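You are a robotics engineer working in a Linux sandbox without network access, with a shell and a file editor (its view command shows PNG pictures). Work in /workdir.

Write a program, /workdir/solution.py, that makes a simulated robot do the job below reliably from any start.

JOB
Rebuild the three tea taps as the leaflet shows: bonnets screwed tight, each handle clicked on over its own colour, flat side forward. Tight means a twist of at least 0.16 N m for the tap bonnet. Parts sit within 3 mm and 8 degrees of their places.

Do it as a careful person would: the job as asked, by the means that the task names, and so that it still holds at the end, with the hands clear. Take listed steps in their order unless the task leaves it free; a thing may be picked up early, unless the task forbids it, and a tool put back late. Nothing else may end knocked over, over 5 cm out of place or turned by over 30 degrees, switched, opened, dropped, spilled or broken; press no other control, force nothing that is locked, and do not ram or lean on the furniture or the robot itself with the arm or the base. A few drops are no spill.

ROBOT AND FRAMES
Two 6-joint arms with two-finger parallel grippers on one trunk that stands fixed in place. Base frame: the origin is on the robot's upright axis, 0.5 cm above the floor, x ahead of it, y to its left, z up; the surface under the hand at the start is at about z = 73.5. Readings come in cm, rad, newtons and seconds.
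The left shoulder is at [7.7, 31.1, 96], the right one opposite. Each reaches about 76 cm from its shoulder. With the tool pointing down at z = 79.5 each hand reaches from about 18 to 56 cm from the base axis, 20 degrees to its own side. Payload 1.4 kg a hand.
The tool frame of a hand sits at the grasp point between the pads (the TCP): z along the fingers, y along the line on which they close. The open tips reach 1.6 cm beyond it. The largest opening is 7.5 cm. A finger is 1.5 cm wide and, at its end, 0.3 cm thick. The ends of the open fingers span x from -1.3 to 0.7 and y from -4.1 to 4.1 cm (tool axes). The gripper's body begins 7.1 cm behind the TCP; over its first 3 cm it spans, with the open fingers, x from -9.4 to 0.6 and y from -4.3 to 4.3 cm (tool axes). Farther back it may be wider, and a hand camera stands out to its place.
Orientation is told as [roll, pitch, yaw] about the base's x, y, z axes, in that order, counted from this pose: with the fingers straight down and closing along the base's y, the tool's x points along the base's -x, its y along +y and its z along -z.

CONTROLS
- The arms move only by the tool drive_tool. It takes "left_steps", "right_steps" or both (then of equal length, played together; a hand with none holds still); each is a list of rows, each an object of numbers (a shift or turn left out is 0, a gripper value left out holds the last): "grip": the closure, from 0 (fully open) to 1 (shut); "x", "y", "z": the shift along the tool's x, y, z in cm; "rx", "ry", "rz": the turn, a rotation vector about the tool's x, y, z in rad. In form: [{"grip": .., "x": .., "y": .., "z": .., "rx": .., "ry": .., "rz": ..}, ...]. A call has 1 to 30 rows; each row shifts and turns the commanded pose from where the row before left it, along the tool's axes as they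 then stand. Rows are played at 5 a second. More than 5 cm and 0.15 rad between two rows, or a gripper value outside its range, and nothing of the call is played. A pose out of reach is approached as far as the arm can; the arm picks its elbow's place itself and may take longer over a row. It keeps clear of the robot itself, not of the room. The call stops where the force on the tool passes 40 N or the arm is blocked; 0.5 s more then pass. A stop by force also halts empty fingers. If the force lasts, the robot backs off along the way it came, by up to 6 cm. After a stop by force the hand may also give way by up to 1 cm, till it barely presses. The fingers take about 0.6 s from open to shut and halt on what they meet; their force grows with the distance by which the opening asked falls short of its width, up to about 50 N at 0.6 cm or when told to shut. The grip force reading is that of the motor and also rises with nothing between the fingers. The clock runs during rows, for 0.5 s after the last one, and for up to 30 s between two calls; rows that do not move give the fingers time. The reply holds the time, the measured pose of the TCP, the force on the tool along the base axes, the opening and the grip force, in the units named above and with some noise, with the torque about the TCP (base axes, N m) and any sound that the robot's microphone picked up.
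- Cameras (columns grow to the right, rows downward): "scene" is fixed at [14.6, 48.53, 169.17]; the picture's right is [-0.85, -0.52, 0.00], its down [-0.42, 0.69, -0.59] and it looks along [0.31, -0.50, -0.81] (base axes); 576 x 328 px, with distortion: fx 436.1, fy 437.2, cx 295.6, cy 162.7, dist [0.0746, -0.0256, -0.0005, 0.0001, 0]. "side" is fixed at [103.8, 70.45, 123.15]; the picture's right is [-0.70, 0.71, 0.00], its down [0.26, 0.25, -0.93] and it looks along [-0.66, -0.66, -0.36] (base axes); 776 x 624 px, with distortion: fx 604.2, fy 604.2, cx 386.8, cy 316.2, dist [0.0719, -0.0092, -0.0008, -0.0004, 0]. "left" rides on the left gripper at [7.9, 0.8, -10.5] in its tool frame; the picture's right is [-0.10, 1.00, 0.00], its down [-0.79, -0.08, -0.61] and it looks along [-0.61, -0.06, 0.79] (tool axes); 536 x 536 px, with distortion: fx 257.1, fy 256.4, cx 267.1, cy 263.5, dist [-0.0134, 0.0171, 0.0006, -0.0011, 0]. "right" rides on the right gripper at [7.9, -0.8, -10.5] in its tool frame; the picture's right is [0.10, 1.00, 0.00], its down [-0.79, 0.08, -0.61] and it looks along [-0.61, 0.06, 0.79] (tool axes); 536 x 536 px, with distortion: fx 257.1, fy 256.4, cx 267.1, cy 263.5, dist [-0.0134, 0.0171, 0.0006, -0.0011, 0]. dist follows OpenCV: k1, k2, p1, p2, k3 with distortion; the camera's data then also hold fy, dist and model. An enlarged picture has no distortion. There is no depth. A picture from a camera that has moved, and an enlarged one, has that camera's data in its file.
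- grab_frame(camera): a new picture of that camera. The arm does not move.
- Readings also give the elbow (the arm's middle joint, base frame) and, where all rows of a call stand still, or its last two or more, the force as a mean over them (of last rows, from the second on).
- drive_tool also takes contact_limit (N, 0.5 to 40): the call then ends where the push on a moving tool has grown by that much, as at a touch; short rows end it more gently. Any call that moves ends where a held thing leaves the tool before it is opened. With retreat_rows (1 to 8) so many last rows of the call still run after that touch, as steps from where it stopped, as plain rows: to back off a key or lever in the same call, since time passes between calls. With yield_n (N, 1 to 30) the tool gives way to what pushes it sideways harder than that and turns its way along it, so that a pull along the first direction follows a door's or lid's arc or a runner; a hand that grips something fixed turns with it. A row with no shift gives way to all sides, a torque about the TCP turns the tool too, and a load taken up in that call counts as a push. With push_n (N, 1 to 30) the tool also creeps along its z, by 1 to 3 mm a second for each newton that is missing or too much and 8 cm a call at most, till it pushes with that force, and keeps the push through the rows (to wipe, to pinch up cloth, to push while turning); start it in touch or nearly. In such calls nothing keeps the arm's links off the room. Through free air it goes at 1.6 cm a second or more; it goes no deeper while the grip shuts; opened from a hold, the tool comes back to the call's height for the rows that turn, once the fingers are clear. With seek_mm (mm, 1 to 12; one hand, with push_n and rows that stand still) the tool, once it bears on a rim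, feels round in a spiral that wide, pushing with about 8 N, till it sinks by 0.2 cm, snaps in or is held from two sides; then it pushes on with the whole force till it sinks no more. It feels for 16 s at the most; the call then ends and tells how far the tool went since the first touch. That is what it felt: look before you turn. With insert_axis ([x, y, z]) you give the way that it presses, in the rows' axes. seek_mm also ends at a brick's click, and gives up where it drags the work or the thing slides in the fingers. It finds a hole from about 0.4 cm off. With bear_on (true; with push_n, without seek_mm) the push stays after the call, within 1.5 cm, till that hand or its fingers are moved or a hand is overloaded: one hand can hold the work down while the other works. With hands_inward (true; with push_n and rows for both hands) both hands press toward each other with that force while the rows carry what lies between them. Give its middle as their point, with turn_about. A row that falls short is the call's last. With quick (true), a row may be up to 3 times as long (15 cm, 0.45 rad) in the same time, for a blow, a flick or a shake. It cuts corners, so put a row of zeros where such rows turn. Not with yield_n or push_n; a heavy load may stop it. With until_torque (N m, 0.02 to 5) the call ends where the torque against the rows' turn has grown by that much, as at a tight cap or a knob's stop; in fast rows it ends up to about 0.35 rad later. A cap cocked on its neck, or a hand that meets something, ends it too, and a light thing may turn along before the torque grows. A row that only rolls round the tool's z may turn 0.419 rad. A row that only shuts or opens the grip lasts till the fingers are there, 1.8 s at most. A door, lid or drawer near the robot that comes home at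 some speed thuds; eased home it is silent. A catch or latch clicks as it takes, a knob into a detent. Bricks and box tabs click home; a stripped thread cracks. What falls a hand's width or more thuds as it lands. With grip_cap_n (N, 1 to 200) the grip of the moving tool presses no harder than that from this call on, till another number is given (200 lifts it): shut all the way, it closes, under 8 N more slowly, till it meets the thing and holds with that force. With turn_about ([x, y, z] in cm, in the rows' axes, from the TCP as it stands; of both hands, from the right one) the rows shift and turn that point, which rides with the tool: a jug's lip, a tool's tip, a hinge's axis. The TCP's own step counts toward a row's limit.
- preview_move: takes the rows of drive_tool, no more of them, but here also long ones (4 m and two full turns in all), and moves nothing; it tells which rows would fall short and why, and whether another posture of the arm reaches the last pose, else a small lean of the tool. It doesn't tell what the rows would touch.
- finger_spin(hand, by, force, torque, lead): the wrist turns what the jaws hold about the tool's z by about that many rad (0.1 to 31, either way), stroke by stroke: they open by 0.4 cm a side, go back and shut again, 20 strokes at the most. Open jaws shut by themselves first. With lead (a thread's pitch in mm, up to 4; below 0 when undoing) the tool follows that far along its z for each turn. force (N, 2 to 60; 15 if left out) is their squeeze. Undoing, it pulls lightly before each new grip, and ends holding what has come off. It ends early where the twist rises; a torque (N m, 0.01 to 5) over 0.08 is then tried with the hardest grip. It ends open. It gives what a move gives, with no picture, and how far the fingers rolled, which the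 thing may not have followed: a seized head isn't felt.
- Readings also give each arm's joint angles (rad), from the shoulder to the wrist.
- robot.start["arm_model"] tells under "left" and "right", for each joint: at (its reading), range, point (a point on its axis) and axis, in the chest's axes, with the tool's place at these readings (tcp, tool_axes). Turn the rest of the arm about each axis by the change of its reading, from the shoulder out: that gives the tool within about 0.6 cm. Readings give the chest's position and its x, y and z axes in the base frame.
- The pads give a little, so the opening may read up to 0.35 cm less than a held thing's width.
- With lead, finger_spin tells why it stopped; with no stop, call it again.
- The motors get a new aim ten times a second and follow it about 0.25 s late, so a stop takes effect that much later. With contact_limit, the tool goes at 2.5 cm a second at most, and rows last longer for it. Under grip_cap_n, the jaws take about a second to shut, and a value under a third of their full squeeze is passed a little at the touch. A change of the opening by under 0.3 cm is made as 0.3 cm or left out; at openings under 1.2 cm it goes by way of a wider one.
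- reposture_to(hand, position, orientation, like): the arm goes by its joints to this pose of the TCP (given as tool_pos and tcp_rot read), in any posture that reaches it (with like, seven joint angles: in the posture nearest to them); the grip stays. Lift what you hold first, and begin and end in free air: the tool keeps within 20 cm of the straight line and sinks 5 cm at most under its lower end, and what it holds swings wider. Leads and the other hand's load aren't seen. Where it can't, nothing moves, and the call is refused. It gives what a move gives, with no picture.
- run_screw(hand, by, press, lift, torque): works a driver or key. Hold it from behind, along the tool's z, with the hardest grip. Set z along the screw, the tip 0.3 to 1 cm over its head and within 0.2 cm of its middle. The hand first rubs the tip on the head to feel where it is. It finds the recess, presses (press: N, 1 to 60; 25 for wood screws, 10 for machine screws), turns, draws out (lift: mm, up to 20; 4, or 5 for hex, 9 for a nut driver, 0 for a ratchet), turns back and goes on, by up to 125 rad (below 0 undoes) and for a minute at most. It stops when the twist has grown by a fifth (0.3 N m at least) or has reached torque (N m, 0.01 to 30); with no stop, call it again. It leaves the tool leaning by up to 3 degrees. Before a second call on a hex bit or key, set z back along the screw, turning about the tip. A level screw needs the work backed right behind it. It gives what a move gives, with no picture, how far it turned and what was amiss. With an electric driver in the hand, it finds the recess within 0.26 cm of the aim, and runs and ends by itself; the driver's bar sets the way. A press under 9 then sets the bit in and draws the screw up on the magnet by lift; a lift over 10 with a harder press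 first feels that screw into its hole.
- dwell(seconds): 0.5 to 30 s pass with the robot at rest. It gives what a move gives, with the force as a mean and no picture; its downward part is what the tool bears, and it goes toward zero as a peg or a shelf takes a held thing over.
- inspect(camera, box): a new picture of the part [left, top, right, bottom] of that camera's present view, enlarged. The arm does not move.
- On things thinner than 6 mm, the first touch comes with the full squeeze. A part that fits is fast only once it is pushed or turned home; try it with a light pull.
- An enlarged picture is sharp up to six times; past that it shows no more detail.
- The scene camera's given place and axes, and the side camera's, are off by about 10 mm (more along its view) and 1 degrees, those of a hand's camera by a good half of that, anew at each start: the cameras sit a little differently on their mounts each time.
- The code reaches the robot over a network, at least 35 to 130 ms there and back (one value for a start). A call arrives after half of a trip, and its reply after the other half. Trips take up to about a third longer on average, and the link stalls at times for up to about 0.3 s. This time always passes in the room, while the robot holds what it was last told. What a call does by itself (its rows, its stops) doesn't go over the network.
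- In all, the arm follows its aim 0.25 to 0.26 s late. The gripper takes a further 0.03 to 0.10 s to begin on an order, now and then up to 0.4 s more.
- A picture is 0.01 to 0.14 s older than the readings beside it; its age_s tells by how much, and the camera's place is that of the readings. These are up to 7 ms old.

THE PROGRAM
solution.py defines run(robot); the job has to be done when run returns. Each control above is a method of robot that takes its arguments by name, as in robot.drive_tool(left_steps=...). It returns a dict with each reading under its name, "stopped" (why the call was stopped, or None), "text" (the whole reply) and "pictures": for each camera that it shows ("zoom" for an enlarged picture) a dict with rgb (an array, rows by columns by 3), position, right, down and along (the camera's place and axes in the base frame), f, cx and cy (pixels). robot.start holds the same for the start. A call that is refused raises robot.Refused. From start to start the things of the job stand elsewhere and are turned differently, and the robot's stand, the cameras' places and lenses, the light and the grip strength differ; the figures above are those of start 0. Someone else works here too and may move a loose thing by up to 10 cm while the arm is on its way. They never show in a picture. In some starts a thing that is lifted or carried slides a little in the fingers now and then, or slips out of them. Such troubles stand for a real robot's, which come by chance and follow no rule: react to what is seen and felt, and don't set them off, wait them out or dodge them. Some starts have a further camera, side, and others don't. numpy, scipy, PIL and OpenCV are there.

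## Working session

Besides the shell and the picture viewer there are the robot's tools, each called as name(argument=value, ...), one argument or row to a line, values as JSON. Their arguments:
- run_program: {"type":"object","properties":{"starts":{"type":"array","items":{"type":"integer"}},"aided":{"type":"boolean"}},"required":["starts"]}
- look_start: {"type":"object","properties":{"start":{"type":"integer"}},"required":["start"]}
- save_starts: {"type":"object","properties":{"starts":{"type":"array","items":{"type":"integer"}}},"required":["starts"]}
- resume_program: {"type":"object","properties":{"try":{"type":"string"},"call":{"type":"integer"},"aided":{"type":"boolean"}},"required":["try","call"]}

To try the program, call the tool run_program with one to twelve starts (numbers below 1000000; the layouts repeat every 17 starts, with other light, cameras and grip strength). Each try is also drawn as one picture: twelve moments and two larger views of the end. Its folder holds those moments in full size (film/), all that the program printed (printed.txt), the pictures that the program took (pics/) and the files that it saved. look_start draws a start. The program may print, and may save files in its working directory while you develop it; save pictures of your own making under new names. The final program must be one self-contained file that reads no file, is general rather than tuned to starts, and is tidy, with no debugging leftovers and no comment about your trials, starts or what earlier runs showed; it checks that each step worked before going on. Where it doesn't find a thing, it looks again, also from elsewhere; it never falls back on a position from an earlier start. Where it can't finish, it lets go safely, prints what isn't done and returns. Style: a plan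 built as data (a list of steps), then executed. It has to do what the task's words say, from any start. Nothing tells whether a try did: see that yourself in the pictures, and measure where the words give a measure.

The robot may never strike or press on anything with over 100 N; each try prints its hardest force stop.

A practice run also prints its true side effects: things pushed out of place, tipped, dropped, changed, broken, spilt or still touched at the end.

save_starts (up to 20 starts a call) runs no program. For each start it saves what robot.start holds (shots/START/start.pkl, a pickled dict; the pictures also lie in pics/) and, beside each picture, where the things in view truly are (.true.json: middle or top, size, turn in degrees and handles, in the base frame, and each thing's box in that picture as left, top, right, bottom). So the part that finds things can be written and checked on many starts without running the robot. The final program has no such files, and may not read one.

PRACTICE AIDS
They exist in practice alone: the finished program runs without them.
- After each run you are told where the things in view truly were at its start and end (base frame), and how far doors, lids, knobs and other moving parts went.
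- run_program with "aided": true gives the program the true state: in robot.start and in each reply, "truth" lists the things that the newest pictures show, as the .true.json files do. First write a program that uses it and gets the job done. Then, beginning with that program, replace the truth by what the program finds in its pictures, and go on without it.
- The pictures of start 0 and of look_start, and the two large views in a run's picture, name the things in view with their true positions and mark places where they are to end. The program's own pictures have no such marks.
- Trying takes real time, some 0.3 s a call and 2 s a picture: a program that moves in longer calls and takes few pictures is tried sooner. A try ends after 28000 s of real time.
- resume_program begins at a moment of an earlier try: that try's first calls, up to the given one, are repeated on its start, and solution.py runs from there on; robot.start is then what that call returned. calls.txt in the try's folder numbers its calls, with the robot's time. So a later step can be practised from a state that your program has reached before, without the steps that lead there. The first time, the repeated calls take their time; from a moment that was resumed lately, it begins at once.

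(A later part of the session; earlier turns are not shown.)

```bash
cd /workdir && cat dev/m8_stray.py dev/m9_job.py
```

```text
from m7_work import *  #dev

# ---------------------------------------------------------------- parts that were moved or have fallen

TILE = 12.0
FREE_SPOTS = ((32, 16), (33, 6), (28, 23))
# A part may be let go some steps of tilt off the way it is to lie.
TIPS = np.array([-6, -4, -2, 0, 2, 4, 6])
REGRIP_COST, TIP_COST = 2.0, 0.3


def square(step, count):
    """Offsets on a level square grid, the nearest first."""
    line = step * (np.arange(count) - (count - 1) / 2)
    return np.array(sorted(itertools.product(line, line, [0]), key=norm))


class Retriever(Hand):
    """A hand that finds stray parts and lays them down anew till it can take them the right way up."""

    def on_ground(self, spots):
        """The spots, sunk to the table, a board or the stand's plate."""
        heights = np.zeros(len(spots))
        for name, at in self.places.items():
            slab, local = FIXTURE_SHAPES[name][0][0].corners(), carry(inv(at), spots)
            heights[((local > slab.min(0)) & (local < slab.max(0)))[:, :2].all(1)] = slab[:, 2].max()
        return np.c_[spots[:, :2], heights + self.places[self.nearest(spots[0])][2, 3]]

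    def peer_at(self, spot, aside):
        """Holds the camera high over the near side of the table, with the spot between the open fingers."""
        x, y = np.clip(spot[0] - 4, 28, 41), np.clip(spot[1] * self.outward + aside, -4, 30)
        yaw = np.clip(np.arctan2(spot[1] * self.outward - y, spot[0] - x + 8) / DEG, -50, 50)
        self.stand_at(x, y, TABLE_HEIGHT + 21, yaw, np.clip(spot[0] - 55, 0, 15), FULL_OPENING)
        self.look(self.nearest(spot))

    def scan(self, part, spot):
        """Searches a tile of the table round a spot for a lost part. Gives the best fit."""
        cells = [self.on_ground(spot + cell + square(TILE / 51, 17)) for cell in square(TILE / 3, 3)]
        radius = ball_round(part.shape[0][0])[1]
        sight = self.sight(self.picture(spot + square(TILE + radius, 2)))
        lying = [rest for rest in part.rests(SPINS[::2]) if abs(rest[2, 2]) < 0.9]
        standing = part.rests([0]) + [flat_pose(0, 0, 0, yaw) for yaw in SPINS[:18:3 if part.name == "handle" else 18]]
        slack = 0.11 * radius * sight.view.f / norm(spot - self.camera[:3, 3])
        guesses = sweep(part.shape, lying + standing, cells, sight, slack)
        gaps = distance_to(self.things(), np.array([carry(guess, part.middle) for guess in guesses]).reshape(-1, 3))
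        fits = [Fit(None, 0.0, 0)]
        for guess in [guess for guess, gap in zip(guesses, gaps) if gap > 0.3][:20]:
            doubt = spread((0.4, 0.4, 0.15), (0.07, 0.07, 0.15), pose(part.middle, guess[:3, :3].T))
            fit = refine(part.shape, guess, doubt, sight, spacing=3)
            whole = len(edges_of(placed(part.shape, fit.pose), self.camera[:3, 3], 3 / sight.view.f))
            fits.append(fit._replace(support=fit.support * min(fit.count / whole + 0.3, 1)))
        best = max(fits, key=lambda fit: fit.support); LOG[-1].update(scan=(self.parts.index(part), spot))  #dev
        if best.count: note_fit(self.parts.index(part), best); say('   SCAN', len(LOG) - 1, best.support, int(lean_of(best.pose) / DEG), true_near(part, best.pose).split(' d ')[-1])  #dev
        return max(fits, key=lambda fit: fit.support)

    def confirm(self, part, at, margin, tap=None):
        """Checks by an enlarged picture whether a lost part is at this pose, and notes it there if so."""
        last, part.on = part.at, self.nearest(at[:3, 3])
        part.at, part.tap, part.stray = inv(self.places[part.on]) @ at, tap, not tap
        if self.see_resting(part) <= margin:
            part.on, part.at, part.tap = None, last, None
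        return bool(part.on)

    def putting_costs(self, part, taps, grips):
        """For each grip, how awkward it is to bring the part in it to the worst of these taps."""
        return 1.5 * np.max([self.tap_costs(part, tap, grips).min(-1) for tap in taps], axis=0)

    def detours(self, part, taps):
        """The poses in which the part can be laid on a free spot of the table, and the cost of getting it to
        the taps from each of them and from each row of grips."""
        spots = self.on_ground(np.array([(x, y * self.outward, TABLE_HEIGHT) for x, y in FREE_SPOTS]))
        rests = pose(spots[distance_to(self.things(part), spots, 6.0).argmax()]) @ np.array(part.rests(SPINS[::3]))
        grips = grips_on(part.kind)[:, ::9]
        laying = self.costs(part, rests[:, None, None], grips)
        from_grips = self.putting_costs(part, taps, grips[:, :2])
        laying = np.minimum(laying[..., :2], laying[..., 2:])
        if part.name != "handle":
            laying[:] = laying.min(-1, keepdims=True)
        tipping, by_sides = laying.copy(), laying[:, :len(TILTS)]
        tipping[:, :len(TILTS)] = np.min([np.roll(by_sides, k, 1) + TIP_COST * abs(k) for k in TIPS], axis=0)
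        for _ in range(4):
            from_rests = (laying + from_grips).min((1, 2))
            from_grips = np.minimum(from_grips, REGRIP_COST + (tipping + from_rests[:, None, None]).min(0))
        return rests, from_rests, np.tile(from_grips.repeat(9, axis=1), 2)

    def lay_down(self, taps):
        """Lays the held part on the table, in the way that is best for getting it to the taps."""
        part = self.held
        self.see_held()
        rests, onward, _ = self.detours(part, taps)
        rests = rests[:, None] @ [flat_pose(0, 0, 0, spin) for spin in SPINS[::18 if part.name == "handle" else 1]]
        grips = inv(part.at) @ [about(PAD, turn((0, k * np.ptp(TILTS[:2]), 0))) for k in TIPS]
        costs = self.costs(part, raised(rests, 0.3)[:, :, None], grips)
        costs += np.minimum(onward, 99)[:, None, None] + TIP_COST * abs(TIPS)
        *rest, grip = cheapest(costs)
        say('   LAY', costs.min(), int(lean_of(rests[*rest]) / DEG), TIPS[grip])  #dev
        if np.isfinite(costs.min()):
            goal = rests[tuple(rest)] @ grips[grip]
        else:
            goal = pose(carry(rests[0, 0], part.middle) + UP * 1.5, tool_rotation(0, 0))
        lowest = corners_of(placed(part.shape, goal @ part.at))[:, 2].min() - self.on_ground(goal[None, :3, 3])[0, 2]
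        self.travel(raised(goal, 1.5 - lowest))
        self.lower(raised(goal, -0.8 - lowest), part.kind.push)
        self.go(raised(self.tool, 0.05))
        self.let_go(self.nearest(goal[:3, 3]))
        if not self.see_resting(part):
            self.lose(part, "did not stay where it was laid")
from m8_stray import *  #dev

# ---------------------------------------------------------------- the job

Step = namedtuple("Step", "action part tap")
PLAN = [
    Step("survey", None, None),
    *(Step("fit", "plug", tap) for tap in reversed(TAPS)),
    *(Step("seat", "plug", tap) for tap in TAPS),
    *(Step("fit", "stem", tap) for tap in reversed(TAPS)),
    *(Step("fit", "spring", tap) for tap in reversed(TAPS)),
    *(Step(action, "bonnet", tap) for tap in TAPS for action in ("fit", "tighten")),
    *(Step(action, "handle", tap) for tap in TAPS for action in ("fit", "click")),
]
ATTEMPTS = 6
# Searching: tiles along a side, how far (cm) the camera stands aside, and the margin that a fit has to have.
SWEEPS = ((3, 0, 0.1), (3, 14, 0.08), (9, -12, 0.14))
CALIBRATION_POSES = ((32, 25, 96, 0, -5), (34, 30, 92, 0, -15), (30, 20, 94, -20, -10))
SURVEY_POSES = ((34, 18, 98, 0, 25), (38, 26, 100, 0, 20), (36, 8, 100, -10, 20),
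                (42, 20, 96, 0, 20), (30, 30, 102, 0, 15))


class Job:
    def __init__(self, robot):
        self.robot = robot
        self.parts = [Part(name, kind.board, pose((kind.column, y, BOARD_TOP[kind.board])))
                      for name, kind in KINDS.items() for y in BOARD_ROWS]
        self.hands = [Retriever(robot, side, self.parts) for side in ("left", "right")]

    def use(self, hand):
        for other in self.hands:
            if other is not hand:
                other.park()
        return hand

    def free_hands(self):
        """The empty hands. If there is none, one lays its part down."""
        if all(hand.held for hand in self.hands):
            self.use(self.hands[0]).lay_down(TAPS)
        return [hand for hand in self.hands if not hand.held]

    def easiest(self, parts, costs_of, limit=np.inf):
        """The hand, part and grip with the least cost, or None if that is not under the limit."""
        costs, hand, part = min(((costs_of(hand, part), hand, part) for hand in self.free_hands() for part in parts),
                                key=lambda option: option[0].min())
        say('   EASIEST', hand.side, self.parts.index(part), cheapest(costs)[0] * 5 - 177, cheapest(costs)[1] * 10 - 180, costs.min())  #dev
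        if costs.min() < limit:
            return self.use(hand), part, grips_on(part.kind)[cheapest(costs)]

    def part_in(self, name, tap):
        return next((part for part in self.parts if (part.name, part.tap) == (name, tap)), None)

    def survey(self, *_):
        """Finds the cameras' mounts, the stand, the boards and the handles' colours."""
        for hand, board in zip(self.hands, BOARD_TOP):
            for spot in CALIBRATION_POSES:
                hand.stand_at(*spot, FULL_OPENING)
                if hand.calibrate():
                    break
            else:
                raise Trouble(f"the {hand.side} camera does not show its fingers")
            missing = [board, "stand"]
            for spot in SURVEY_POSES:
                self.use(hand).stand_at(*spot, 0)
                view = hand.picture()
                missing = [name for name in missing if not hand.find(name, view)]
                if not missing:
                    break
            else:
                raise Trouble(f"the {missing[0]} is not found")
        for hand, other in itertools.permutations(self.hands):
            for name, at in list(other.places.items()):
                hand.places.setdefault(name, hand.places["stand"] @ inv(other.places["stand"]) @ at)
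        if not any(self.read_colours(self.hands[1], spot) for spot in SURVEY_POSES):
            raise Trouble("the handles' colours can't be told")

    def read_colours(self, hand, spot):
        """Tells the handles apart by the colours that they show from this spot, if these leave no doubt."""
        hand.stand_at(*spot, FULL_OPENING)
        hand.look("peg board")
        handles = [part for part in self.parts if part.name == "handle"]
        spots = [(0, y, z) for y in (-0.7, 0, 0.7) for z in np.linspace(1, 6, 8)]
        seen = hand.colours(np.vstack([carry(hand.where(part), spots) for part in handles]))
        seen = unit(seen.reshape(len(handles), -1, 3).sum(1))
        match, order = max(((seen * unit([TINTS[colour] for colour in order])).sum(), order)
                           for order in itertools.permutations(TAPS))
        say('colours', order, match, seen.ravel())  #dev
        for part, colour in zip(handles, order):
            part.colour = colour if match > 0.85 * len(handles) else "any"
        return handles[0].colour != "any"

    def search(self, part, tap):
        """Looks for a lost part in the tap, then on the table ever farther round where it was last, and then
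        again from other places. Tells whether it is found within reach."""
        def hand_over(place, aside):
            hand = max(self.free_hands(), key=lambda hand: hand.outward * carry(hand.places["stand"], place)[1])
            self.use(hand).peer_at(carry(hand.places["stand"], place), aside)
            return hand

        def in_the_tap():
            if self.part_in(part.name, tap):
                return False
            hand = hand_over((0, TAPS[tap], 0), 0)
            return hand.confirm(part, hand.places["stand"] @ in_tap(tap, part.kind.seat, yaw_of(part.at)), 0.06, tap)

        def on_the_table(count, aside, margin):
            for place in carry(last, part.middle) * (1, 1, 0) + square(TILE - 1, count):
                x, y, _ = carry(self.hands[0].places["stand"], place)
                if 16 < x < 76 and abs(y) < 58:
                    hand = hand_over(place, aside)
                    fit = hand.scan(part, carry(hand.places["stand"], place))
                    if fit.support > part.kind.support + margin / 2 and hand.confirm(part, fit.pose, margin):
                        if any(np.isfinite(other.grip_costs(part)).any() for other in self.hands):
                            return True
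                        part.on, part.at = None, last
            return False

        say('   SEARCH', part.name, part.at[:3, 3])  #dev
        last = part.at
        return in_the_tap() or any(on_the_table(*sweep) for sweep in SWEEPS)

    def spares(self, name, tap):
        """The part of this kind that is in the tap, or else those that could go there. Lost ones are sought first."""
        if inside := self.part_in(name, tap):
            return [inside]
        wanted = [part for part in self.parts if part.name == name and part.colour in ("any", tap)]
        for part in wanted:
            if not (part.on or part.missing):
                part.missing = not self.search(part, tap)
        spares = [part for part in wanted if part.tap == tap] or [part for part in wanted if part.on and not part.tap]
        if not spares:
            raise Trouble(f"no {name} for the {tap} tap is to be found")
        return spares

    def fetch(self, name, tap, taps):
        """Gets a part for a tap into a hand, in a grip that is good for all these taps. Gives that hand."""
        for _ in range(5):
            spares = self.spares(name, tap)
            hand = next((hand for hand in self.hands if hand.held in spares), None) or self.take_up(spares, taps)
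            if np.isfinite(hand.putting_costs(hand.held, taps, inv(hand.held.at))):
                return self.use(hand)
            self.use(hand).lay_down(taps)
        raise Trouble(f"the {name} can't be taken the right way up")

    def take_up(self, spares, taps):
        """Picks the part that is easiest to bring to the taps, straight or else by way of the table."""
        sample, grips = spares[0], grips_on(spares[0].kind)[:, :18:9]
        ways = ((lambda hand: np.tile(hand.putting_costs(sample, taps, grips).repeat(9, axis=1), 2), REGRIP_COST),
                (lambda hand: hand.detours(sample, taps)[2], np.inf))
        for costs_of, limit in ways:
            onward = {hand: costs_of(hand) for hand in self.hands}
            if choice := self.easiest(spares, lambda hand, part: hand.grip_costs(part) + onward[hand], limit):
                hand, part, grip = choice
                hand.pick(part, grip)
                return hand
        for hand in self.hands:
            if hand.held:
                self.use(hand).lay_down(TAPS)
        raise Trouble(f"no hand can take the {sample.name}")

    def fit(self, name, tap):
        """Brings a part to its tap, or sets the one that is askew in it in afresh. A spring makes way for its stem."""
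        if self.spares(name, tap)[0].sits:
            return
        if name == "stem" and self.part_in("spring", tap) and not self.part_in("stem", tap):
            self.fetch("spring", tap, [tap]).lay_down([tap])
        hand = self.fetch(name, tap, [tap])
        part, stem, seat = hand.held, self.part_in("stem", tap), hand.insert(tap)
        if name == "spring":
            stem.sprung = True
            hand.ease_down(seat, stem)
        else:
            hand.relax()
        hand.leave_in(tap)
        if not part.sits:
            raise Trouble(f"the {name} is askew in the {tap} tap")

    def seat(self, name, tap):
        """Pushes a plug down to the bottom of its tap, with a stem."""
        part = self.part_in(name, tap)
        if not part.fast:
            self.fetch("stem", tap, TAPS).press_home(part)
            part.fast = not part.proud
        if not part.fast:
            raise Trouble(f"the plug sticks in the {tap} tap")

    def reach(self, part, costs_of):
        """The hand and grip that are best for working on a part in its tap."""
        if choice := self.easiest([part], costs_of):
            return choice[::2]
        raise Trouble(f"no hand reaches the {part.name} of the {part.tap} tap")

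    def tighten(self, name, tap):
        def stroke_costs(hand, part):
            costs = hand.grip_costs(part)
            return np.max([np.roll(costs, k, axis=1) for k in range(round(STROKE / np.ptp(SPINS[:2])) + 1)], axis=0)

        part = self.part_in(name, tap)
        if not part.fast:
            part.at = in_tap(tap, part.at[2, 3])
            hand, grip = self.reach(part, stroke_costs)
            tight = hand.screw(part, grip)
            hand.see_tap(tap)
            part.fast = tight and not part.proud
            say('   TIGHT', tight)  #dev
        if not part.fast:
            raise Trouble(f"the bonnet of the {tap} tap is not tight")
        part.at = in_tap(tap, part.kind.seat)

    def click(self, name, tap):
        """Clicks a handle on. One that has clicked on askew is pulled off, to be fitted afresh."""
        def turning_costs(hand, part):
            return hand.grip_costs(part) + hand.grip_costs(part, -wrap(yaw_of(part.at), np.pi))

        def done():
            return part.fast and abs(wrap(yaw_of(part.at), np.pi)) < 5 * DEG

        part = self.part_in(name, tap)
        if not done():
            hand, grip = self.reach(part, turning_costs)
            (hand.pick if part.fast else hand.click_on)(part, grip)
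        if not done():
            raise Trouble(f"the {tap} handle is not clicked on straight")

    def carry_out(self, step):
        """Tries a step a few times, after making good what has come undone at its tap. Tells whether it worked."""
        steps = [other for other in PLAN[:PLAN.index(step) + 1] if other.tap == step.tap]
        for attempt in range(ATTEMPTS):
            note_step(self, step, attempt)  #dev
            try:
                for hand in self.hands if attempt else ():
                    hand.back_off()
                for other in steps:
                    getattr(self, other.action)(other.part, other.tap)
                return True
            except (Trouble, self.robot.Refused) as trouble:
                problem = trouble
                say('TROUBLE', len(LOG) - 1, problem)  #dev
        print("Giving up on a step:", problem)
        self.clear_hands()
        return False

    def clear_hands(self):
        """Lays down what the hands hold and takes them away from the work."""
        for hand in self.hands * 2:
            with contextlib.suppress(Trouble, self.robot.Refused):
                hand.back_off()
                if hand.held:
                    self.use(hand).lay_down(TAPS)
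                hand.park()


def run(robot):
    job, undone = Job(robot), []
    for step in PLAN:
        if dev_skip(job, step): continue  #dev
        if any(failed.tap in (None, step.tap) for failed in undone) or not job.carry_out(step):
            undone.append(step)
    job.clear_hands()
    for step in undone:
        print("Not done:", *filter(None, (step.action, step.tap, step.part)))
```

```bash
cd /workdir && cat dev/m3_things.py dev/m4_vision.py dev/m6_hand.py
```

```text
from m2_shape import *  #dev

# ---------------------------------------------------------------- the things of the job
# A part's frame has z along its axis and its origin where the part bears on its seat.
# The tap stand's and the boards' frames lie on the table, x pointing away from the worker.

TAPS = {"red": 9.5, "yellow": 0.0, "green": -9.5}
NECK_TOP = 9.7
BOARD_HALF = (9.5, 8.5)
BOARD_TOP = {"drain board": 1.2, "peg board": 0.8}
BOARD_ROWS = (5.5, 0.0, -5.5)
FULL_OPENING = 7.5
PLUG_SQUASH = 0.955

# column: where on its board; support: the least share of its edges that a picture shows; size: between the
# pads, along its axes; room: how much wider the fingers open; hold: the pads' height on it; squeeze and
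# push, to get it in: N. Its heights in the tap: clear of it, surely gone in, the lowest while it is held, and seated.
Kind = namedtuple("Kind", "board column support size room hold squeeze push clear entered lowest seat")
KINDS = {
    "plug": Kind("drain board", -6.0, 0.28, (2.2, 2.2, 2.0), 1.6, 1.8, 12, 4, 9.7, 9.45, 8.9, 7.0),
    "stem": Kind("drain board", 0.0, 0.47, (0.8, 0.8, 4.8), 1.6, 2.2, 45, 4, 10.2, 9.27, 8.7, 9.0),
    "spring": Kind("drain board", 6.0, 0.27, (1.5, 1.5, 2.0), 1.4, 1.6, 18, 0, 13.0, 10.6, 9.0, 9.36),
    "bonnet": Kind("peg board", -5.0, 0.32, (4.2, 4.2, 3.0), 1.1, 1.0, 30, 4, 13.0, 9.65, 9.3, 8.8),
    "handle": Kind("peg board", 4.5, 0.35, (1.2, 2.85, 6.3), 1.6, 5.2, 45, 4, 13.0, 12.2, 11.85, 11.75),
}
# How a part can lie on level ground: its lean, and its turn about its own axis, in degrees.
RESTS = {"plug": ((0, 0), (90, 0), (180, 0)), "stem": ((99, 0),), "spring": ((0, 0), (90, 0)),
         "bonnet": ((0, 0), (90, 0), (122, 0), (180, 0)), "handle": ((93, 0), (85, 90))}


def patch(xs, ys, z, tint):
    return box(xs, ys, (z - 0.01, z), tint)


def tap_shape(colour):
    return shape_of(
        Lathe([(0.735, 3.39), (0.84, 5.6), (1.69, 6.46), (1.69, 7.28)], "black"),
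        Lathe([(1.71, 7.28), (1.71, 8.29)], colour, {0: colour}),
        Lathe([(1.69, 8.29), (1.69, 8.62), (1.54, 8.72), (1.54, 9.58), (1.5, NECK_TOP)], "black",
              {0: "black"}, 1.21),
        patch((-3.99, -2.01), (-3.79, 3.79), 0.52, colour))


def stand_shape():
    along_x, along_y = turn((0, np.pi / 2, 0)), turn((np.pi / 2, 0, 0))
    shape = shape_of(patch((-4.23, 8.8), (-14.32, 14.32), 0.5, "any"))
    shape.append((Lathe([(1.58, -12.32), (1.58, 12.32)], "any"), pose((6.5, 0, 7), along_y)))
    for colour, y in TAPS.items():
        shape += placed(tap_shape(colour), pose((0, y, 0)))
        shape.append((Lathe([(0.8, 1.4), (0.8, 3.6), (1.15, 3.6), (1.15, 5)], None), pose((0, y, 7), along_x)))
    post = Lathe([(1.6, 0.5), (1.6, 0.8), (1, 0.8), (1, 6)], None)
    return shape + [(post, pose((6.5, y, 0))) for y in (-4.75, 4.75)]


def board_shape(name):
    (x, y), top = BOARD_HALF, BOARD_TOP[name]
    pegs = [(Lathe([(0.35, 0), (0.35, 1)], None), pose((KINDS["handle"].column, row, top))) for row in BOARD_ROWS]
    return shape_of(box((-x, x), (-y, y), (0, top), "blue")) + pegs * (name == "peg board")


@functools.cache
def handle_shape(colour):
    levels = ((0.605, 0.88, 1.2), (0.62, 1.44, 6.0), (0.52, 1.2, 6.4))
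    corners = [(a * x, b * y, z) for thick, wide, z in levels for a in (1, -1) for b in (1, -1)
               for x, y in ((thick, wide - 0.15), (thick - 0.15, wide))]
    return shape_of(Union(Lathe([(0.92, 0), (0.92, 1.27)], colour), Block(corners, colour)),
                    patch((-0.55, 0.55), (-1.15, 1.15), 6.4, "any"))


PART_SHAPES = {
    "plug": shape_of(Lathe([(0.86, 0), (1.15, 0.39), (1.15, 2)], "red", {2: "any"}, 0.44)),
    "stem": shape_of(Lathe([(0.22, -0.8), (0.39, -0.55), (0.39, 0), (0.95, 0), (0.95, 0.31), (0.4, 0.31), (0.4, 3.75),
                            (0.26, 4)], "any")),
    "spring": [(Coil(0.657, 0.093, [(0, 0.095), (0.6, 0.11), (5.4, 1.896), (6, 1.911)]),
                flat_pose(0, 0, 0, -np.pi / 2))],
    "bonnet": shape_of(Lathe([(2.09, 0), (2.09, 1.6), (1.2, 3)], "any", {1: "any", 2: "any"}, 0.476)),
}
SPRING_ROOM = shape_of(Lathe([(0.47, 0.31), (0.47, 2.35)], None))
FIXTURE_SHAPES = {"stand": stand_shape(), **{name: board_shape(name) for name in BOARD_TOP}}


class Part:
    """A loose part. It lies at `at` in the frame of `on`: a board, the stand or a hand; None while it is lost.
    fast: pushed, screwed or clicked home; stray: away from its place on the board; missing: sought in vain;
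    sprung: a stem that may have a spring on it."""

    def __init__(self, name, on, at):
        self.name, self.on, self.at, self.colour, self.tap = name, on, at, "any", None
        self.fast = self.stray = self.missing = self.sprung = False

    @property
    def kind(self):
        """A stem is held above the spring on it, and a plug harder to draw it out of a tap."""
        if self.sprung:
            return KINDS[self.name]._replace(hold=3.15)
        return KINDS[self.name]._replace(squeeze=30) if self.name == "plug" and self.tap else KINDS[self.name]

    @property
    def shape(self):
        if self.name == "handle":
            return handle_shape(self.colour)
        return PART_SHAPES[self.name] + SPRING_ROOM * self.sprung

    @property
    def middle(self):
        return ball_round(self.shape[0][0])[0]

    def width(self, grips):
        """How wide it is between the pads in these grips, which are poses of the tool in its frame."""
        return norm(grips[..., :3, 1] * self.kind.size, axis=-1)

    def gape(self, grips):
        return np.minimum(self.width(grips) + self.kind.room, FULL_OPENING).round(1)

    def rests(self, yaws):
        """The poses in which it can lie on level ground with its middle over the origin."""
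        poses = [pose(rotation=turn((0, lean * DEG, 0)) @ turn(UP * spin * DEG)) @ pose(-self.middle)
                 for lean, spin in RESTS[self.name]]
        return [flat_pose(0, 0, -corners_of(placed(self.shape, p))[:, 2].min(), yaw) @ p for p in poses for yaw in yaws]

    @property
    def rise(self):
        """How far it is above its seat in the tap."""
        return self.at[2, 3] - self.kind.seat

    @property
    def steady(self):
        """Whether its place is so sure that it helps to find what it stands on."""
        return self.fast and self.name == "bonnet" if self.tap else not self.stray

    @property
    def proud(self):
        return self.rise > 0.28

    def would_sit(self, tap, at):
        """Whether it is down in a tap and upright at this pose. At the bottom its lean hardly shows."""
        upright = lean_of(at) < (7 if at[2, 3] > NECK_TOP - 2.2 else 13) * DEG
        return upright and at[2, 3] < self.kind.entered and norm(at[:2, 3] - (0, TAPS[tap])) < 0.7

    @property
    def sits(self):
        return bool(self.tap) and self.would_sit(self.tap, raised(self.at, -0.1))


@functools.cache
def hand_shape(opening):
    """Both fingers, the gripper's body and the wrist in the tool frame."""
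    levels = ((1.6, 0.6, -0.5, -0.04, 0.26), (-0.93, 0.62, -2.79, 0.07, 0.68), (-2.6, 0.64, -4.24, 0.14, 1.33),
              (-4.0, 0.65, -5.73, 0.2, 1.91), (-6.0, 0.6, -9.0, 0.25, 2.8))
    shape = shape_of(box((-9.4, 0.6), (-4.8, 4.8), (-12, -5.9)), box((-8, -0.8), (-3.6, 3.6), (-27, -12)))
    for side in (1, -1):
        rings = [[(x, side * (opening / 2 + y), z) for x in (front, back) for y in (inner, outer)]
                 for z, front, back, inner, outer in levels]
        shape += shape_of(Union(*(Block(rings[k] + rings[k + 1], "black" if k < 3 else None) for k in range(4))))
    return shape


def board_pattern():
    x, y = BOARD_HALF
    return [((-x - 3, x + 3), (-y - 3, y + 3), "any"), ((-x, x), (-y, y), "blue")]


def stand_pattern():
    labels = [((-4, -2), (y - 3.8, y + 3.8), colour) for colour, y in TAPS.items()]
    return [((-4.2, 0), (-14.3, 14.3), "any"), *labels]
from m3_things import *  #dev

# ---------------------------------------------------------------- fitting shapes to pictures

Sight = namedtuple("Sight", "view camera others")


class Fit(namedtuple("Fit", "pose support count")):
    """A shape's pose, the share of its edges that the picture shows there, and how many points they have."""

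    @property
    def merit(self):
        return self.support * min(self.count / 60, 1)


class View:
    """A picture without distortion. The camera's frame is right, down, along."""

    def __init__(self, picture):
        self.rgb = np.asarray(picture["rgb"])
        self.f, self.centre = picture["f"], np.array([picture["cx"], picture["cy"]]) - 0.3
        self.size = np.array(self.rgb.shape[1::-1])
        axes = np.array([picture["right"], picture["down"], picture["along"]]).T
        self.stated = pose(picture["position"], Rotation.from_matrix(axes).as_matrix())
        self.smooth = cv2.GaussianBlur(self.rgb.astype(np.float32), (0, 0), 0.7)
        self.slopes = [cv2.Sobel(self.smooth, -1, *order, scale=0.125) for order in ((1, 0), (0, 1))]

    def project(self, points):
        return self.f * points[..., :2] / np.maximum(points[..., 2:], 1e-3) + self.centre

    def rays(self, pixels):
        flat = (np.asarray(pixels, float) - self.centre) / self.f
        return unit(np.concatenate([flat, np.ones_like(flat[..., :1])], -1))

    def shows(self, pixels, border=2):
        return ((pixels > border) & (pixels < self.size - 1 - border)).all(-1)

    def strength(self, pixels, normals, tints):
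        """For a row of pixels per edge: the slope across that edge, and how much it looks like it."""
        gx, gy, rgb = (cv2.remap(image, pixels.astype(np.float32), None, cv2.INTER_LINEAR)
                       for image in (*self.slopes, self.smooth))
        nx, ny = normals[:, 0, None, None], normals[:, 1, None, None]
        across = gx * nx + gy * ny
        size, sideways = norm(across, axis=2) + 1e-6, norm(gy * nx - gx * ny, axis=2)
        fading = np.maximum(*(np.einsum("ijk,ik->ij", unit(across / level), -unit(tints)) for level in (1, rgb + 10)))
        sense = np.where(tints.any(1)[:, None], np.clip(fading * 5 + 0.3, 0, 1), 1)
        straight = np.clip(1.5 - 2 * sideways / size, 0, 1)
        return size, sense * straight * size ** 2 / (size ** 2 + 25) * (0.7 + 0.3 * size / (size + 25))


class Trace:
    """The edges of a shape at a pose as one sight should show them."""

    def __init__(self, shape, at, sight, spacing):
        self.view, lens = sight.view, inv(sight.camera) @ at
        rows = edges_of(shape, inv(lens)[:3, 3], spacing / self.view.f, placed(sight.others, inv(at)))
        rows = rows[self.view.shows(self.view.project(carry(lens, rows[:, :3])), 3)]
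        self.places, self.tints = rows[:, :3], rows[:, 9:]
        points = carry(lens, self.places)
        self.pixels = self.view.project(points)
        plane = np.cross(points, rows[:, 3:6] @ lens[:3, :3].T)
        plane *= np.where((plane * (rows[:, 6:9] @ lens[:3, :3].T)).sum(1, keepdims=True) < 0, -1, 1)
        plane /= norm(plane[:, :2], axis=1, keepdims=True) + 1e-12
        self.normals = plane[:, :2]
        pull = plane @ lens[:3, :3] * self.view.f / points[:, 2:]
        self.jacobian = np.c_[pull, np.cross(self.places, pull)]

    def profile(self, reach):
        offsets = np.arange(-reach, reach + 1.0)
        pixels = self.pixels[:, None] + self.normals[:, None] * offsets[:, None]
        return self.view.strength(pixels, self.normals, self.tints)

    def peaks(self, reach):
        """Offsets (px, outward) and scores of the picture's edges that lie across each edge."""
        size, score = self.profile(reach)
        before, here, after = size[:, :-2], size[:, 1:-1], size[:, 2:]
        score = score[:, 1:-1] * ((here >= before) & (here > after))
        nearby = cv2.dilate(size, np.ones((1, 9)))[:, 1:-1]
        fraction = (0.5 * (after - before) / (2 * here - before - after + 1e-9)).clip(-1, 1)
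        return np.arange(1 - reach, reach) + fraction, score * np.clip(3 * here / nearby - 0.3, 0, 1)


def refine(shape, guess, cov, sight, start=None, blurs=(5, 3, 1.6, 1.0), spacing=4):
    """Pulls a shape's edges onto the picture's edges, from coarse to fine; guess and cov are the prior."""
    at, prior = guess if start is None else start, inv(cov)
    for blur in blurs:
        trace = Trace(shape, at, sight, spacing)
        if not len(trace.pixels):
            return Fit(guess, 0.0, 0)
        (offsets, scores), jacobian = trace.peaks(int(3 * blur + 4)), trace.jacobian
        gone, step = to_twist(inv(guess) @ at), np.zeros(6)
        for width in np.linspace(1.2, 0.8, 6) * blur:
            weights = scores * np.exp(-0.5 * ((offsets - (jacobian @ step)[:, None]) / width) ** 2)
            total = weights.sum(1)
            target = (weights * offsets).sum(1) / (total + 1e-9)
            trust = total / (total + 0.3) / (1.5 * width) ** 2
            information = jacobian.T @ (jacobian * trust[:, None]) + prior
            step = np.linalg.solve(information, jacobian.T @ (trust * target) - prior @ gone)
        at = at @ from_twist(step)
    near = np.exp(-0.5 * ((offsets - (jacobian @ step)[:, None]) / 1.2) ** 2)
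    return Fit(at, float((scores * near).max(1).mean()), len(jacobian))


def slide(shape, guess, sight, reach, best=3):
    """Poses that best overlay the picture when the shape's image slides by up to reach pixels."""
    trace = Trace(shape, guess, sight, 6)
    if len(trace.pixels) < 8:
        return []
    pick = slice(None, None, 1 + len(trace.pixels) // 400)
    line = np.arange(-reach, reach + 1, 2.0)
    shifts = np.dstack(np.meshgrid(line, line)).reshape(-1, 2)
    score = sight.view.strength(trace.pixels[pick, None] + shifts, trace.normals[pick], trace.tints[pick])[1]
    score = cv2.GaussianBlur(score.mean(0).reshape(len(line), -1), (0, 0), 1.0)
    tops = np.where(score == cv2.dilate(score, np.ones((3, 3))), score, 0).ravel()
    middle = trace.pixels.mean(0)
    swings = [align(sight.view.rays(middle), sight.view.rays(middle + shifts[k])) for k in np.argsort(-tops)[:best]]
    return [sight.camera @ pose(rotation=swing) @ inv(sight.camera) @ guess for swing in swings]


def locate(shape, guess, cov, sight, reach):
    """The best fit of a shape whose image may lie up to reach pixels from the guess."""
    def merit(fit):
        gone = to_twist(inv(guess) @ fit.pose)
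        return fit.support - 0.015 * np.sqrt(gone @ inv(cov) @ gone)

    fits = [refine(shape, guess, cov, sight, start, spacing=6) for start in [guess, *slide(shape, guess, sight, reach)]]
    return refine(shape, guess, cov, sight, max(fits, key=merit).pose, (2, 1.2, 0.8))


def sweep(shape, rests, cells, sight, slack):
    """Tries a shape in each of its rests on each spot of each cell (a cluster of spots), and gives the best pose
    for each rest and cell, the likeliest first. An edge counts if it is within slack pixels."""
    view, lens, tint = sight.view, inv(sight.camera), np.array([TINTS[shape[0][0].tint]], float)
    grid, ways = np.dstack(np.meshgrid(*(np.arange(0, size, 2) for size in view.size))), np.arange(16) * np.pi / 8
< truncated lines 300-303 >
...s, rest in itertools.product(cells, rests):
        trace = Trace(shape, pose(spots.mean(0)) @ rest, sight._replace(others=()), 6)
        outline = (trace.tints == tint).all(1)
        if outline.sum() > 12:
            shifts = view.project(carry(lens, spots)) - view.project(carry(lens, spots.mean(0)))
            x, y = ((trace.pixels[outline, None] + shifts + 1).clip(0, view.size - 1) / 2).astype(int).T
            way = np.round(np.arctan2(*trace.normals[outline].T[::-1]) / ways[1]).astype(int)
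            scores = maps[way, y, x].mean(1)
            found.append((scores.max(), pose(spots[scores.argmax()]) @ rest))
    return [at for _, at in sorted(found, key=lambda pair: -pair[0])]


def chroma(rgb):
    """Colour apart from brightness."""
    return (rgb - rgb.mean(-1, keepdims=True)) / (rgb.mean(-1, keepdims=True) + 25)


def match_pattern(sight, pattern, z, yaws, best=3):
    """Level poses at which a flat pattern of (xs, ys, tint) patches best matches the picture."""
    cells = np.moveaxis(np.mgrid[15:90:0.5, -65:65:0.5, z:z + 1:2][..., 0], 0, -1)
    pixels = sight.view.project(carry(inv(sight.camera), cells))
    seen = chroma(cv2.remap(sight.view.smooth, pixels.astype(np.float32), None, cv2.INTER_LINEAR))
    inside = sight.view.shows(pixels)
    seen[~inside] = np.median(seen[inside], axis=0)
    spots, scores = np.moveaxis(np.mgrid[-18:18.1:0.5, -18:18.1:0.5], 0, -1), []
    for yaw in yaws:
        x, y = np.moveaxis(spots @ turn(UP * yaw)[:2, :2], -1, 0)
        mask, model = np.zeros(x.shape, bool), np.zeros(x.shape + (3,))
        for xs, ys, tint in pattern:
            within = (xs[0] < x) & (x < xs[1]) & (ys[0] < y) & (y < ys[1])
            mask[within], model[within] = True, TINTS[tint]
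        model[mask] -= model[mask].mean(0)
        agreement = sum(cv2.filter2D(seen[..., k], -1, model[..., k]) for k in range(3)) / norm(model)
        variance = cv2.filter2D(seen ** 2, -1, mask * 1.0) - cv2.filter2D(seen, -1, mask * 1.0) ** 2 / mask.sum()
        scores.append(agreement / np.sqrt(variance.sum(-1) + 0.01 * mask.sum()))
    scores, found = np.array(scores), []
    for _ in range(best):
        k, i, j = np.unravel_index(scores.argmax(), scores.shape)
        found.append(flat_pose(*cells[i, j], yaws[k]))
        scores[:, norm(cells - cells[i, j], axis=-1) < 5] = -1
    return found
from m5_arm import *  #dev

# ---------------------------------------------------------------- an arm with its camera

PAD = np.array([-0.1, 0.0, 1.25])
ALONG_FINGERS = np.array([np.sin(23 * DEG), 0, np.cos(23 * DEG)])
TABLE_HEIGHT = 73.5
HOME_AREA = list(itertools.product((22, 27), (-53, 53)))


class SeeingArm(Arm):
    """Readings are off by more than the parts allow, so each arm keeps the places of the stand and the
    boards as its own camera last showed them, and looks again after every longer move."""

    def __init__(self, robot, side, parts):
        self.parts, self.places, self.seen_from = parts, {}, {}
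        super().__init__(robot, side)
        self.outward = 1 if side == "left" else -1
        self.wide = View(robot.start["pictures"][side])
        self.mount = inv(self.read) @ self.wide.stated

    @property
    def camera(self):
        return self.tool @ self.mount

    @property
    def held(self):
        return next((part for part in self.parts if part.on == self.side), None)

    def frame(self, name):
        return self.tool if name == self.side else self.places[name]

    def where(self, part):
        return self.frame(part.on) @ part.at

    def nearest(self, point):
        """The stand or board that is nearest to a point."""
        shapes = {name: placed(FIXTURE_SHAPES[name], at) for name, at in self.places.items()}
        return min(shapes, key=lambda name: distance_to(shapes[name], point[None], 99.0))

    def landmark(self, name):
        """The stand or a board with the parts that are steady on it."""
        return FIXTURE_SHAPES[name] + [solid for part in self.parts if part.on == name and part.steady
                                       for solid in placed(part.shape, part.at)]

    def things(self, but=None):
        """All on the table but a part or a landmark."""
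        shapes = [placed(FIXTURE_SHAPES[name], at) for name, at in self.places.items() if name != but]
        shapes += [placed(part.shape, self.where(part)) for part in self.parts
                   if part.on in self.places and part is not but and not (part.on == but and part.steady)]
        return sum(shapes, [])

    def sight(self, view, but=None):
        load = placed(self.held.shape, self.held.at) if self.held not in (None, but) else []
        return Sight(view, self.camera, self.things(but) + placed(hand_shape(round(self.opening, 1)) + load, self.tool))

    def picture(self, points=None):
        """The whole view, or an enlargement that holds these points."""
        low, high = np.zeros(2), self.wide.size
        if points is not None:
            pixels = self.wide.project(carry(inv(self.camera), points))
            half = np.clip(np.ptp(pixels, axis=0).max() / 2 + 22, 60, high.min() / 2)
            middle = np.clip((pixels.min(0) + pixels.max(0)) / 2, half, high - half)
            low, high = middle - half, middle + half
        reply = self.robot.inspect(camera=self.side, box=[int(edge) for edge in (*low, *high)])
        note_pic(self, reply, mount=self.mount, places=dict(self.places), zoom=points is not None, parts=[(p.name, p.on, p.at, p.colour) for p in self.parts], fits=[])  #dev
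        return View(reply["pictures"]["zoom"])

    def calibrate(self):
        """Finds how the camera sits on the hand from where it shows the fingers."""
        doubt = spread((0.35, 0.35, 0.7), 0.4 * DEG, self.mount)
        fit = locate(hand_shape(self.opening), np.eye(4), doubt, Sight(self.picture(), self.mount, ()), 36)
        say('mount', self.side, to_twist(fit.pose) * [1, 1, 1, 57, 57, 57], fit.support)  #dev
        if fit.support > 0.55:
            self.mount = inv(fit.pose) @ self.mount
        return fit.support > 0.55

    def anchor(self, name, at):
        """What stands on the table is level: any lean that it seems to have is the hand's."""
        level = about(self.tool[:3, 3], align(at[:3, 2], UP))
        self.skew = inv(self.posture) @ level @ self.tool
        self.places[name], self.seen_from[name] = level @ at, self.tool

    def find(self, name, view):
        """Searches a picture for the stand or a board."""
        sight = self.sight(view, name)
        if name == "stand":
            guesses = match_pattern(sight, stand_pattern(), TABLE_HEIGHT + 1, np.arange(-60, 61, 5) * DEG)
        else:
            spots = match_pattern(sight, board_pattern(), TABLE_HEIGHT + 1, np.arange(-45, 45, 5) * DEG)
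            guesses = [spot @ flat_pose(0, 0, 0, k * np.pi / 2) for spot in spots for k in range(4)]
        fits = []
        for guess in (raised(guess, -1) for guess in guesses):
            doubt = spread(1.0, (0, 0, 0.1)) + spread(0.5, 3 * DEG, inv(guess) @ self.tool)
            fits.append(locate(self.landmark(name), guess, doubt, sight, 10))
        fit = max(fits, key=lambda fit: fit.support * min(fit.count, 150))
        note_fit(name, fit)  #dev
        say('find', len(LOG) - 1, self.side, name, np.array([f.support for f in fits]), fit.count)  #dev
        found = fit.support > 0.5 and fit.count > 100
        if found:
            self.anchor(name, fit.pose)
        return found

    def look(self, name):
        """Measures the place of the stand or a board afresh."""
        guess, gone = self.places[name], to_twist(inv(self.seen_from.get(name, np.eye(4))) @ self.tool)
        far = min(norm(gone[:3]) + 15 * norm(gone[3:]), 25)
        doubt = spread(0.15 + 0.04 * far, (0.3 + 0.07 * far) * DEG, inv(guess) @ self.tool)
        fit = locate(self.landmark(name), guess, doubt, self.sight(self.picture(), name), 8 + far)
        note_fit(name, fit)  #dev
        say('   look', len(LOG) - 1, name, fit.support, fit.count, 'shift', carry(fit.pose @ inv(guess), self.tool[:3, 3]) - self.tool[:3, 3], to_twist(inv(guess) @ fit.pose)[3:] / DEG)  #dev
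        seen = fit.support > 0.4 and fit.count > 60
        if seen:
            self.anchor(name, fit.pose)
        return seen

    def examine(self, part, doubt, others=()):
        """Fits a part to an enlarged picture; doubt is a covariance in the part's frame. Unless the fit is
        a good one, the other poses are tried as well; the more they are tipped, the better they have to fit.
        A stray plug is also tried the other way up. Gives by how much the fit is better than it has to be, or 0."""
        def fitted(at, doubt, handicap):
            squash = PLUG_SQUASH if (part.name, part.on) == ("plug", self.side) else 1
            fit = locate(placed(part.shape, inv(at) @ np.diag([1, squash, 1, 1]) @ at), frame @ at, doubt, sight, reach)
            swing = wrap(lean_of(inv(frame if part.tap else self.where(part)) @ fit.pose), np.pi)
            return fit._replace(support=fit.support - handicap - 0.17 * abs(swing))

        frame, least, fits = self.frame(part.on), part.kind.support, []
        sight = self.sight(self.picture(corners_of(placed(part.shape, self.where(part)))), part)
        reach = 0.65 * sight.view.f / norm((self.where(part) - self.camera)[:3, 3])
        for at in (part.at, *others):
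            tipped = lean_of(at) if part.tap else 0
            fits.append(fitted(at, doubt + spread(0.5 * tipped, 0.3 * tipped), 0.03 * bool(fits)))
            if fits[0].merit > least + 0.15:
                break
        fit = max(fits, key=lambda fit: (fit.support - 0.8 * least) * np.sqrt(fit.count))
        if part.name == "plug" and part.stray:
            upended = inv(frame) @ fit.pose @ about(part.middle, TOOL_DOWN)
            flipped = fitted(upended, spread(0.3, 0.1, pose(part.middle)), 0.03)
            fit = max(fit, flipped, key=lambda fit: (fit.support - least) * fit.count)
            if fit is flipped: fits.append(fit); say('   FLIPPED')  #dev
        note_fit(self.parts.index(part), fit); guess = self.where(part)  #dev
        say('   examine', len(LOG) - 1, part.name, part.on, fit.support, fit.count, 'moved', carry(fit.pose, part.middle) - carry(guess, part.middle), turn_vector((fit.pose @ inv(guess))[:3, :3]) / DEG, 'alt', [f is fit for f in fits].index(True), true_near(part, fit.pose))  #dev
        if fit.merit > least:
            part.at = inv(frame) @ fit.pose
        return max(fit.merit - least, 0)

    def colours(self, points):
        """The colours that the camera shows at these points; zero where it does not show them."""
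        view = self.picture(points)
        pixels = view.project(carry(inv(self.camera), points))[None].astype(np.float32)
        covered = hidden(placed(hand_shape(self.opening), self.tool), points, self.camera[:3, 3], 0.2)
        shown = view.shows(pixels[0]) & ~covered
        return chroma(cv2.remap(cv2.medianBlur(view.smooth, 5), pixels, None, cv2.INTER_LINEAR))[0] * shown[:, None]

    def outline(self, opening):
        """Points all over the fingers, the gripper's body and the camera."""
        points = [carry(self.mount, list(itertools.product((-2, 0, 2), (-2, 0, 2), (-3, 0.5))))]
        for solid, _ in hand_shape(round(opening, 1)):
            for corners in (block.points for block in getattr(solid, "solids", [solid])):
                points += [(a + b) / 2 for a, b in itertools.combinations_with_replacement(corners, 2)]
        return np.unique(np.vstack(points).round(1), axis=0)

    def clearance(self, poses, points, but=None):
        """For each pose of the tool, how far these points of it surely stay from the table and the things."""
        places = np.vstack([carry(p, points) for p in poses])
        table = self.places[self.nearest(poses[0][:3, 3])][2, 3]
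        gaps = np.minimum(distance_to(self.things(but), places), places[:, 2] - table)
        return (gaps.reshape(len(poses), -1) - 0.05 * norm((points - PAD) * (1, 0, 1), axis=1)).min(1)

    def overhang(self, poses):
        """For each pose of the tool, how far the hand stands out from the area between the robot and the things
        of the job. Anything may stand beyond that area."""
        sides = ConvexHull(np.vstack([corners_of(self.things())[:, :2], HOME_AREA])).equations
        bulk = np.vstack([corners_of(hand_shape(0)[:2]), self.mount[:3, 3] * 1.2, PAD])
        places = poses[:, :2, :3] @ bulk.T + poses[:, :2, 3:]
        return (sides[:, :2] @ places + sides[:, 2:]).max((1, 2)).clip(0)

    def costs(self, part, ats, grips, least_gap=0.1, straight=2.5):
        """How awkward it is to come down to a part at these poses in these grips (stacks that broadcast), the last
        centimetres straight; inf where it can't be done."""
        poses = ats @ grips
        flat, gapes = poses.reshape(-1, 4, 4), np.broadcast_to(part.gape(grips), poses.shape[:-2]).ravel()
        costs = 0.5 * (1 + flat[:, 2, :3] @ ALONG_FINGERS) + 3 * flat[:, 2, 1] ** 2 + (self.overhang(flat) / 3.3) ** 4
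        costs[(flat[:, 2, 2] > -0.25) | (abs(flat[:, 2, 1]) > 0.5) | (costs > 4)] = np.inf
        for height, weight, slack in ((0, 1.0, 0.05), (straight, 0.2, 0.05), (5.5, 0.2, 1.2)):
            if (live := np.isfinite(costs)).any():
                costs[live] += weight * self.chain.strain(raised(flat[live], height) @ inv(self.skew), slack)
            for gape in np.unique(gapes[np.isfinite(costs)]):
                live = np.isfinite(costs) & (gapes == gape)
                gap = self.clearance(raised(flat[live], height + 0.3), self.outline(gape), part)
                crowding = (0.8 - gap).clip(0) ** 2 + 30 * (0.1 - gap).clip(0)
                costs[live] += weight * np.where(gap > least_gap, crowding, np.inf)
        return costs.reshape(poses.shape[:-2])

    def travel(self, goal, opening=None):
        """Up, across and down, as high as it takes to stay clear of things."""
        self.regain_aim()
        load = corners_of(placed(self.held.shape, self.held.at) if self.held else [])[::3]
        points, ends = np.vstack([self.outline(max(self.opening, opening or 0)), load]), (self.tool, goal)
        for height in min(end[2, 3] for end in ends) + np.arange(0, 24, 1.5):
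            tops = [raised(end, max(height - end[2, 3], 0)) for end in ends]
            across = self.arc(*tops)
            if not self.places or self.clearance([tops[0], *across], points).min() > 1.6:
                break
        self.follow(self.line(self.tool, tops[0], 2) + across + self.line(tops[1], goal, 2), learn=0.3, opening=opening)
        if self.stopped:
            raise Trouble("the arm was stopped on its way")

    def stand_at(self, x, y, z, yaw, tilt, opening=None):
        """Goes to a pose given for the left arm, or to its mirror image."""
        self.travel(pose((x, y * self.outward, z), tool_rotation(yaw * self.outward * DEG, tilt * DEG)), opening)
```

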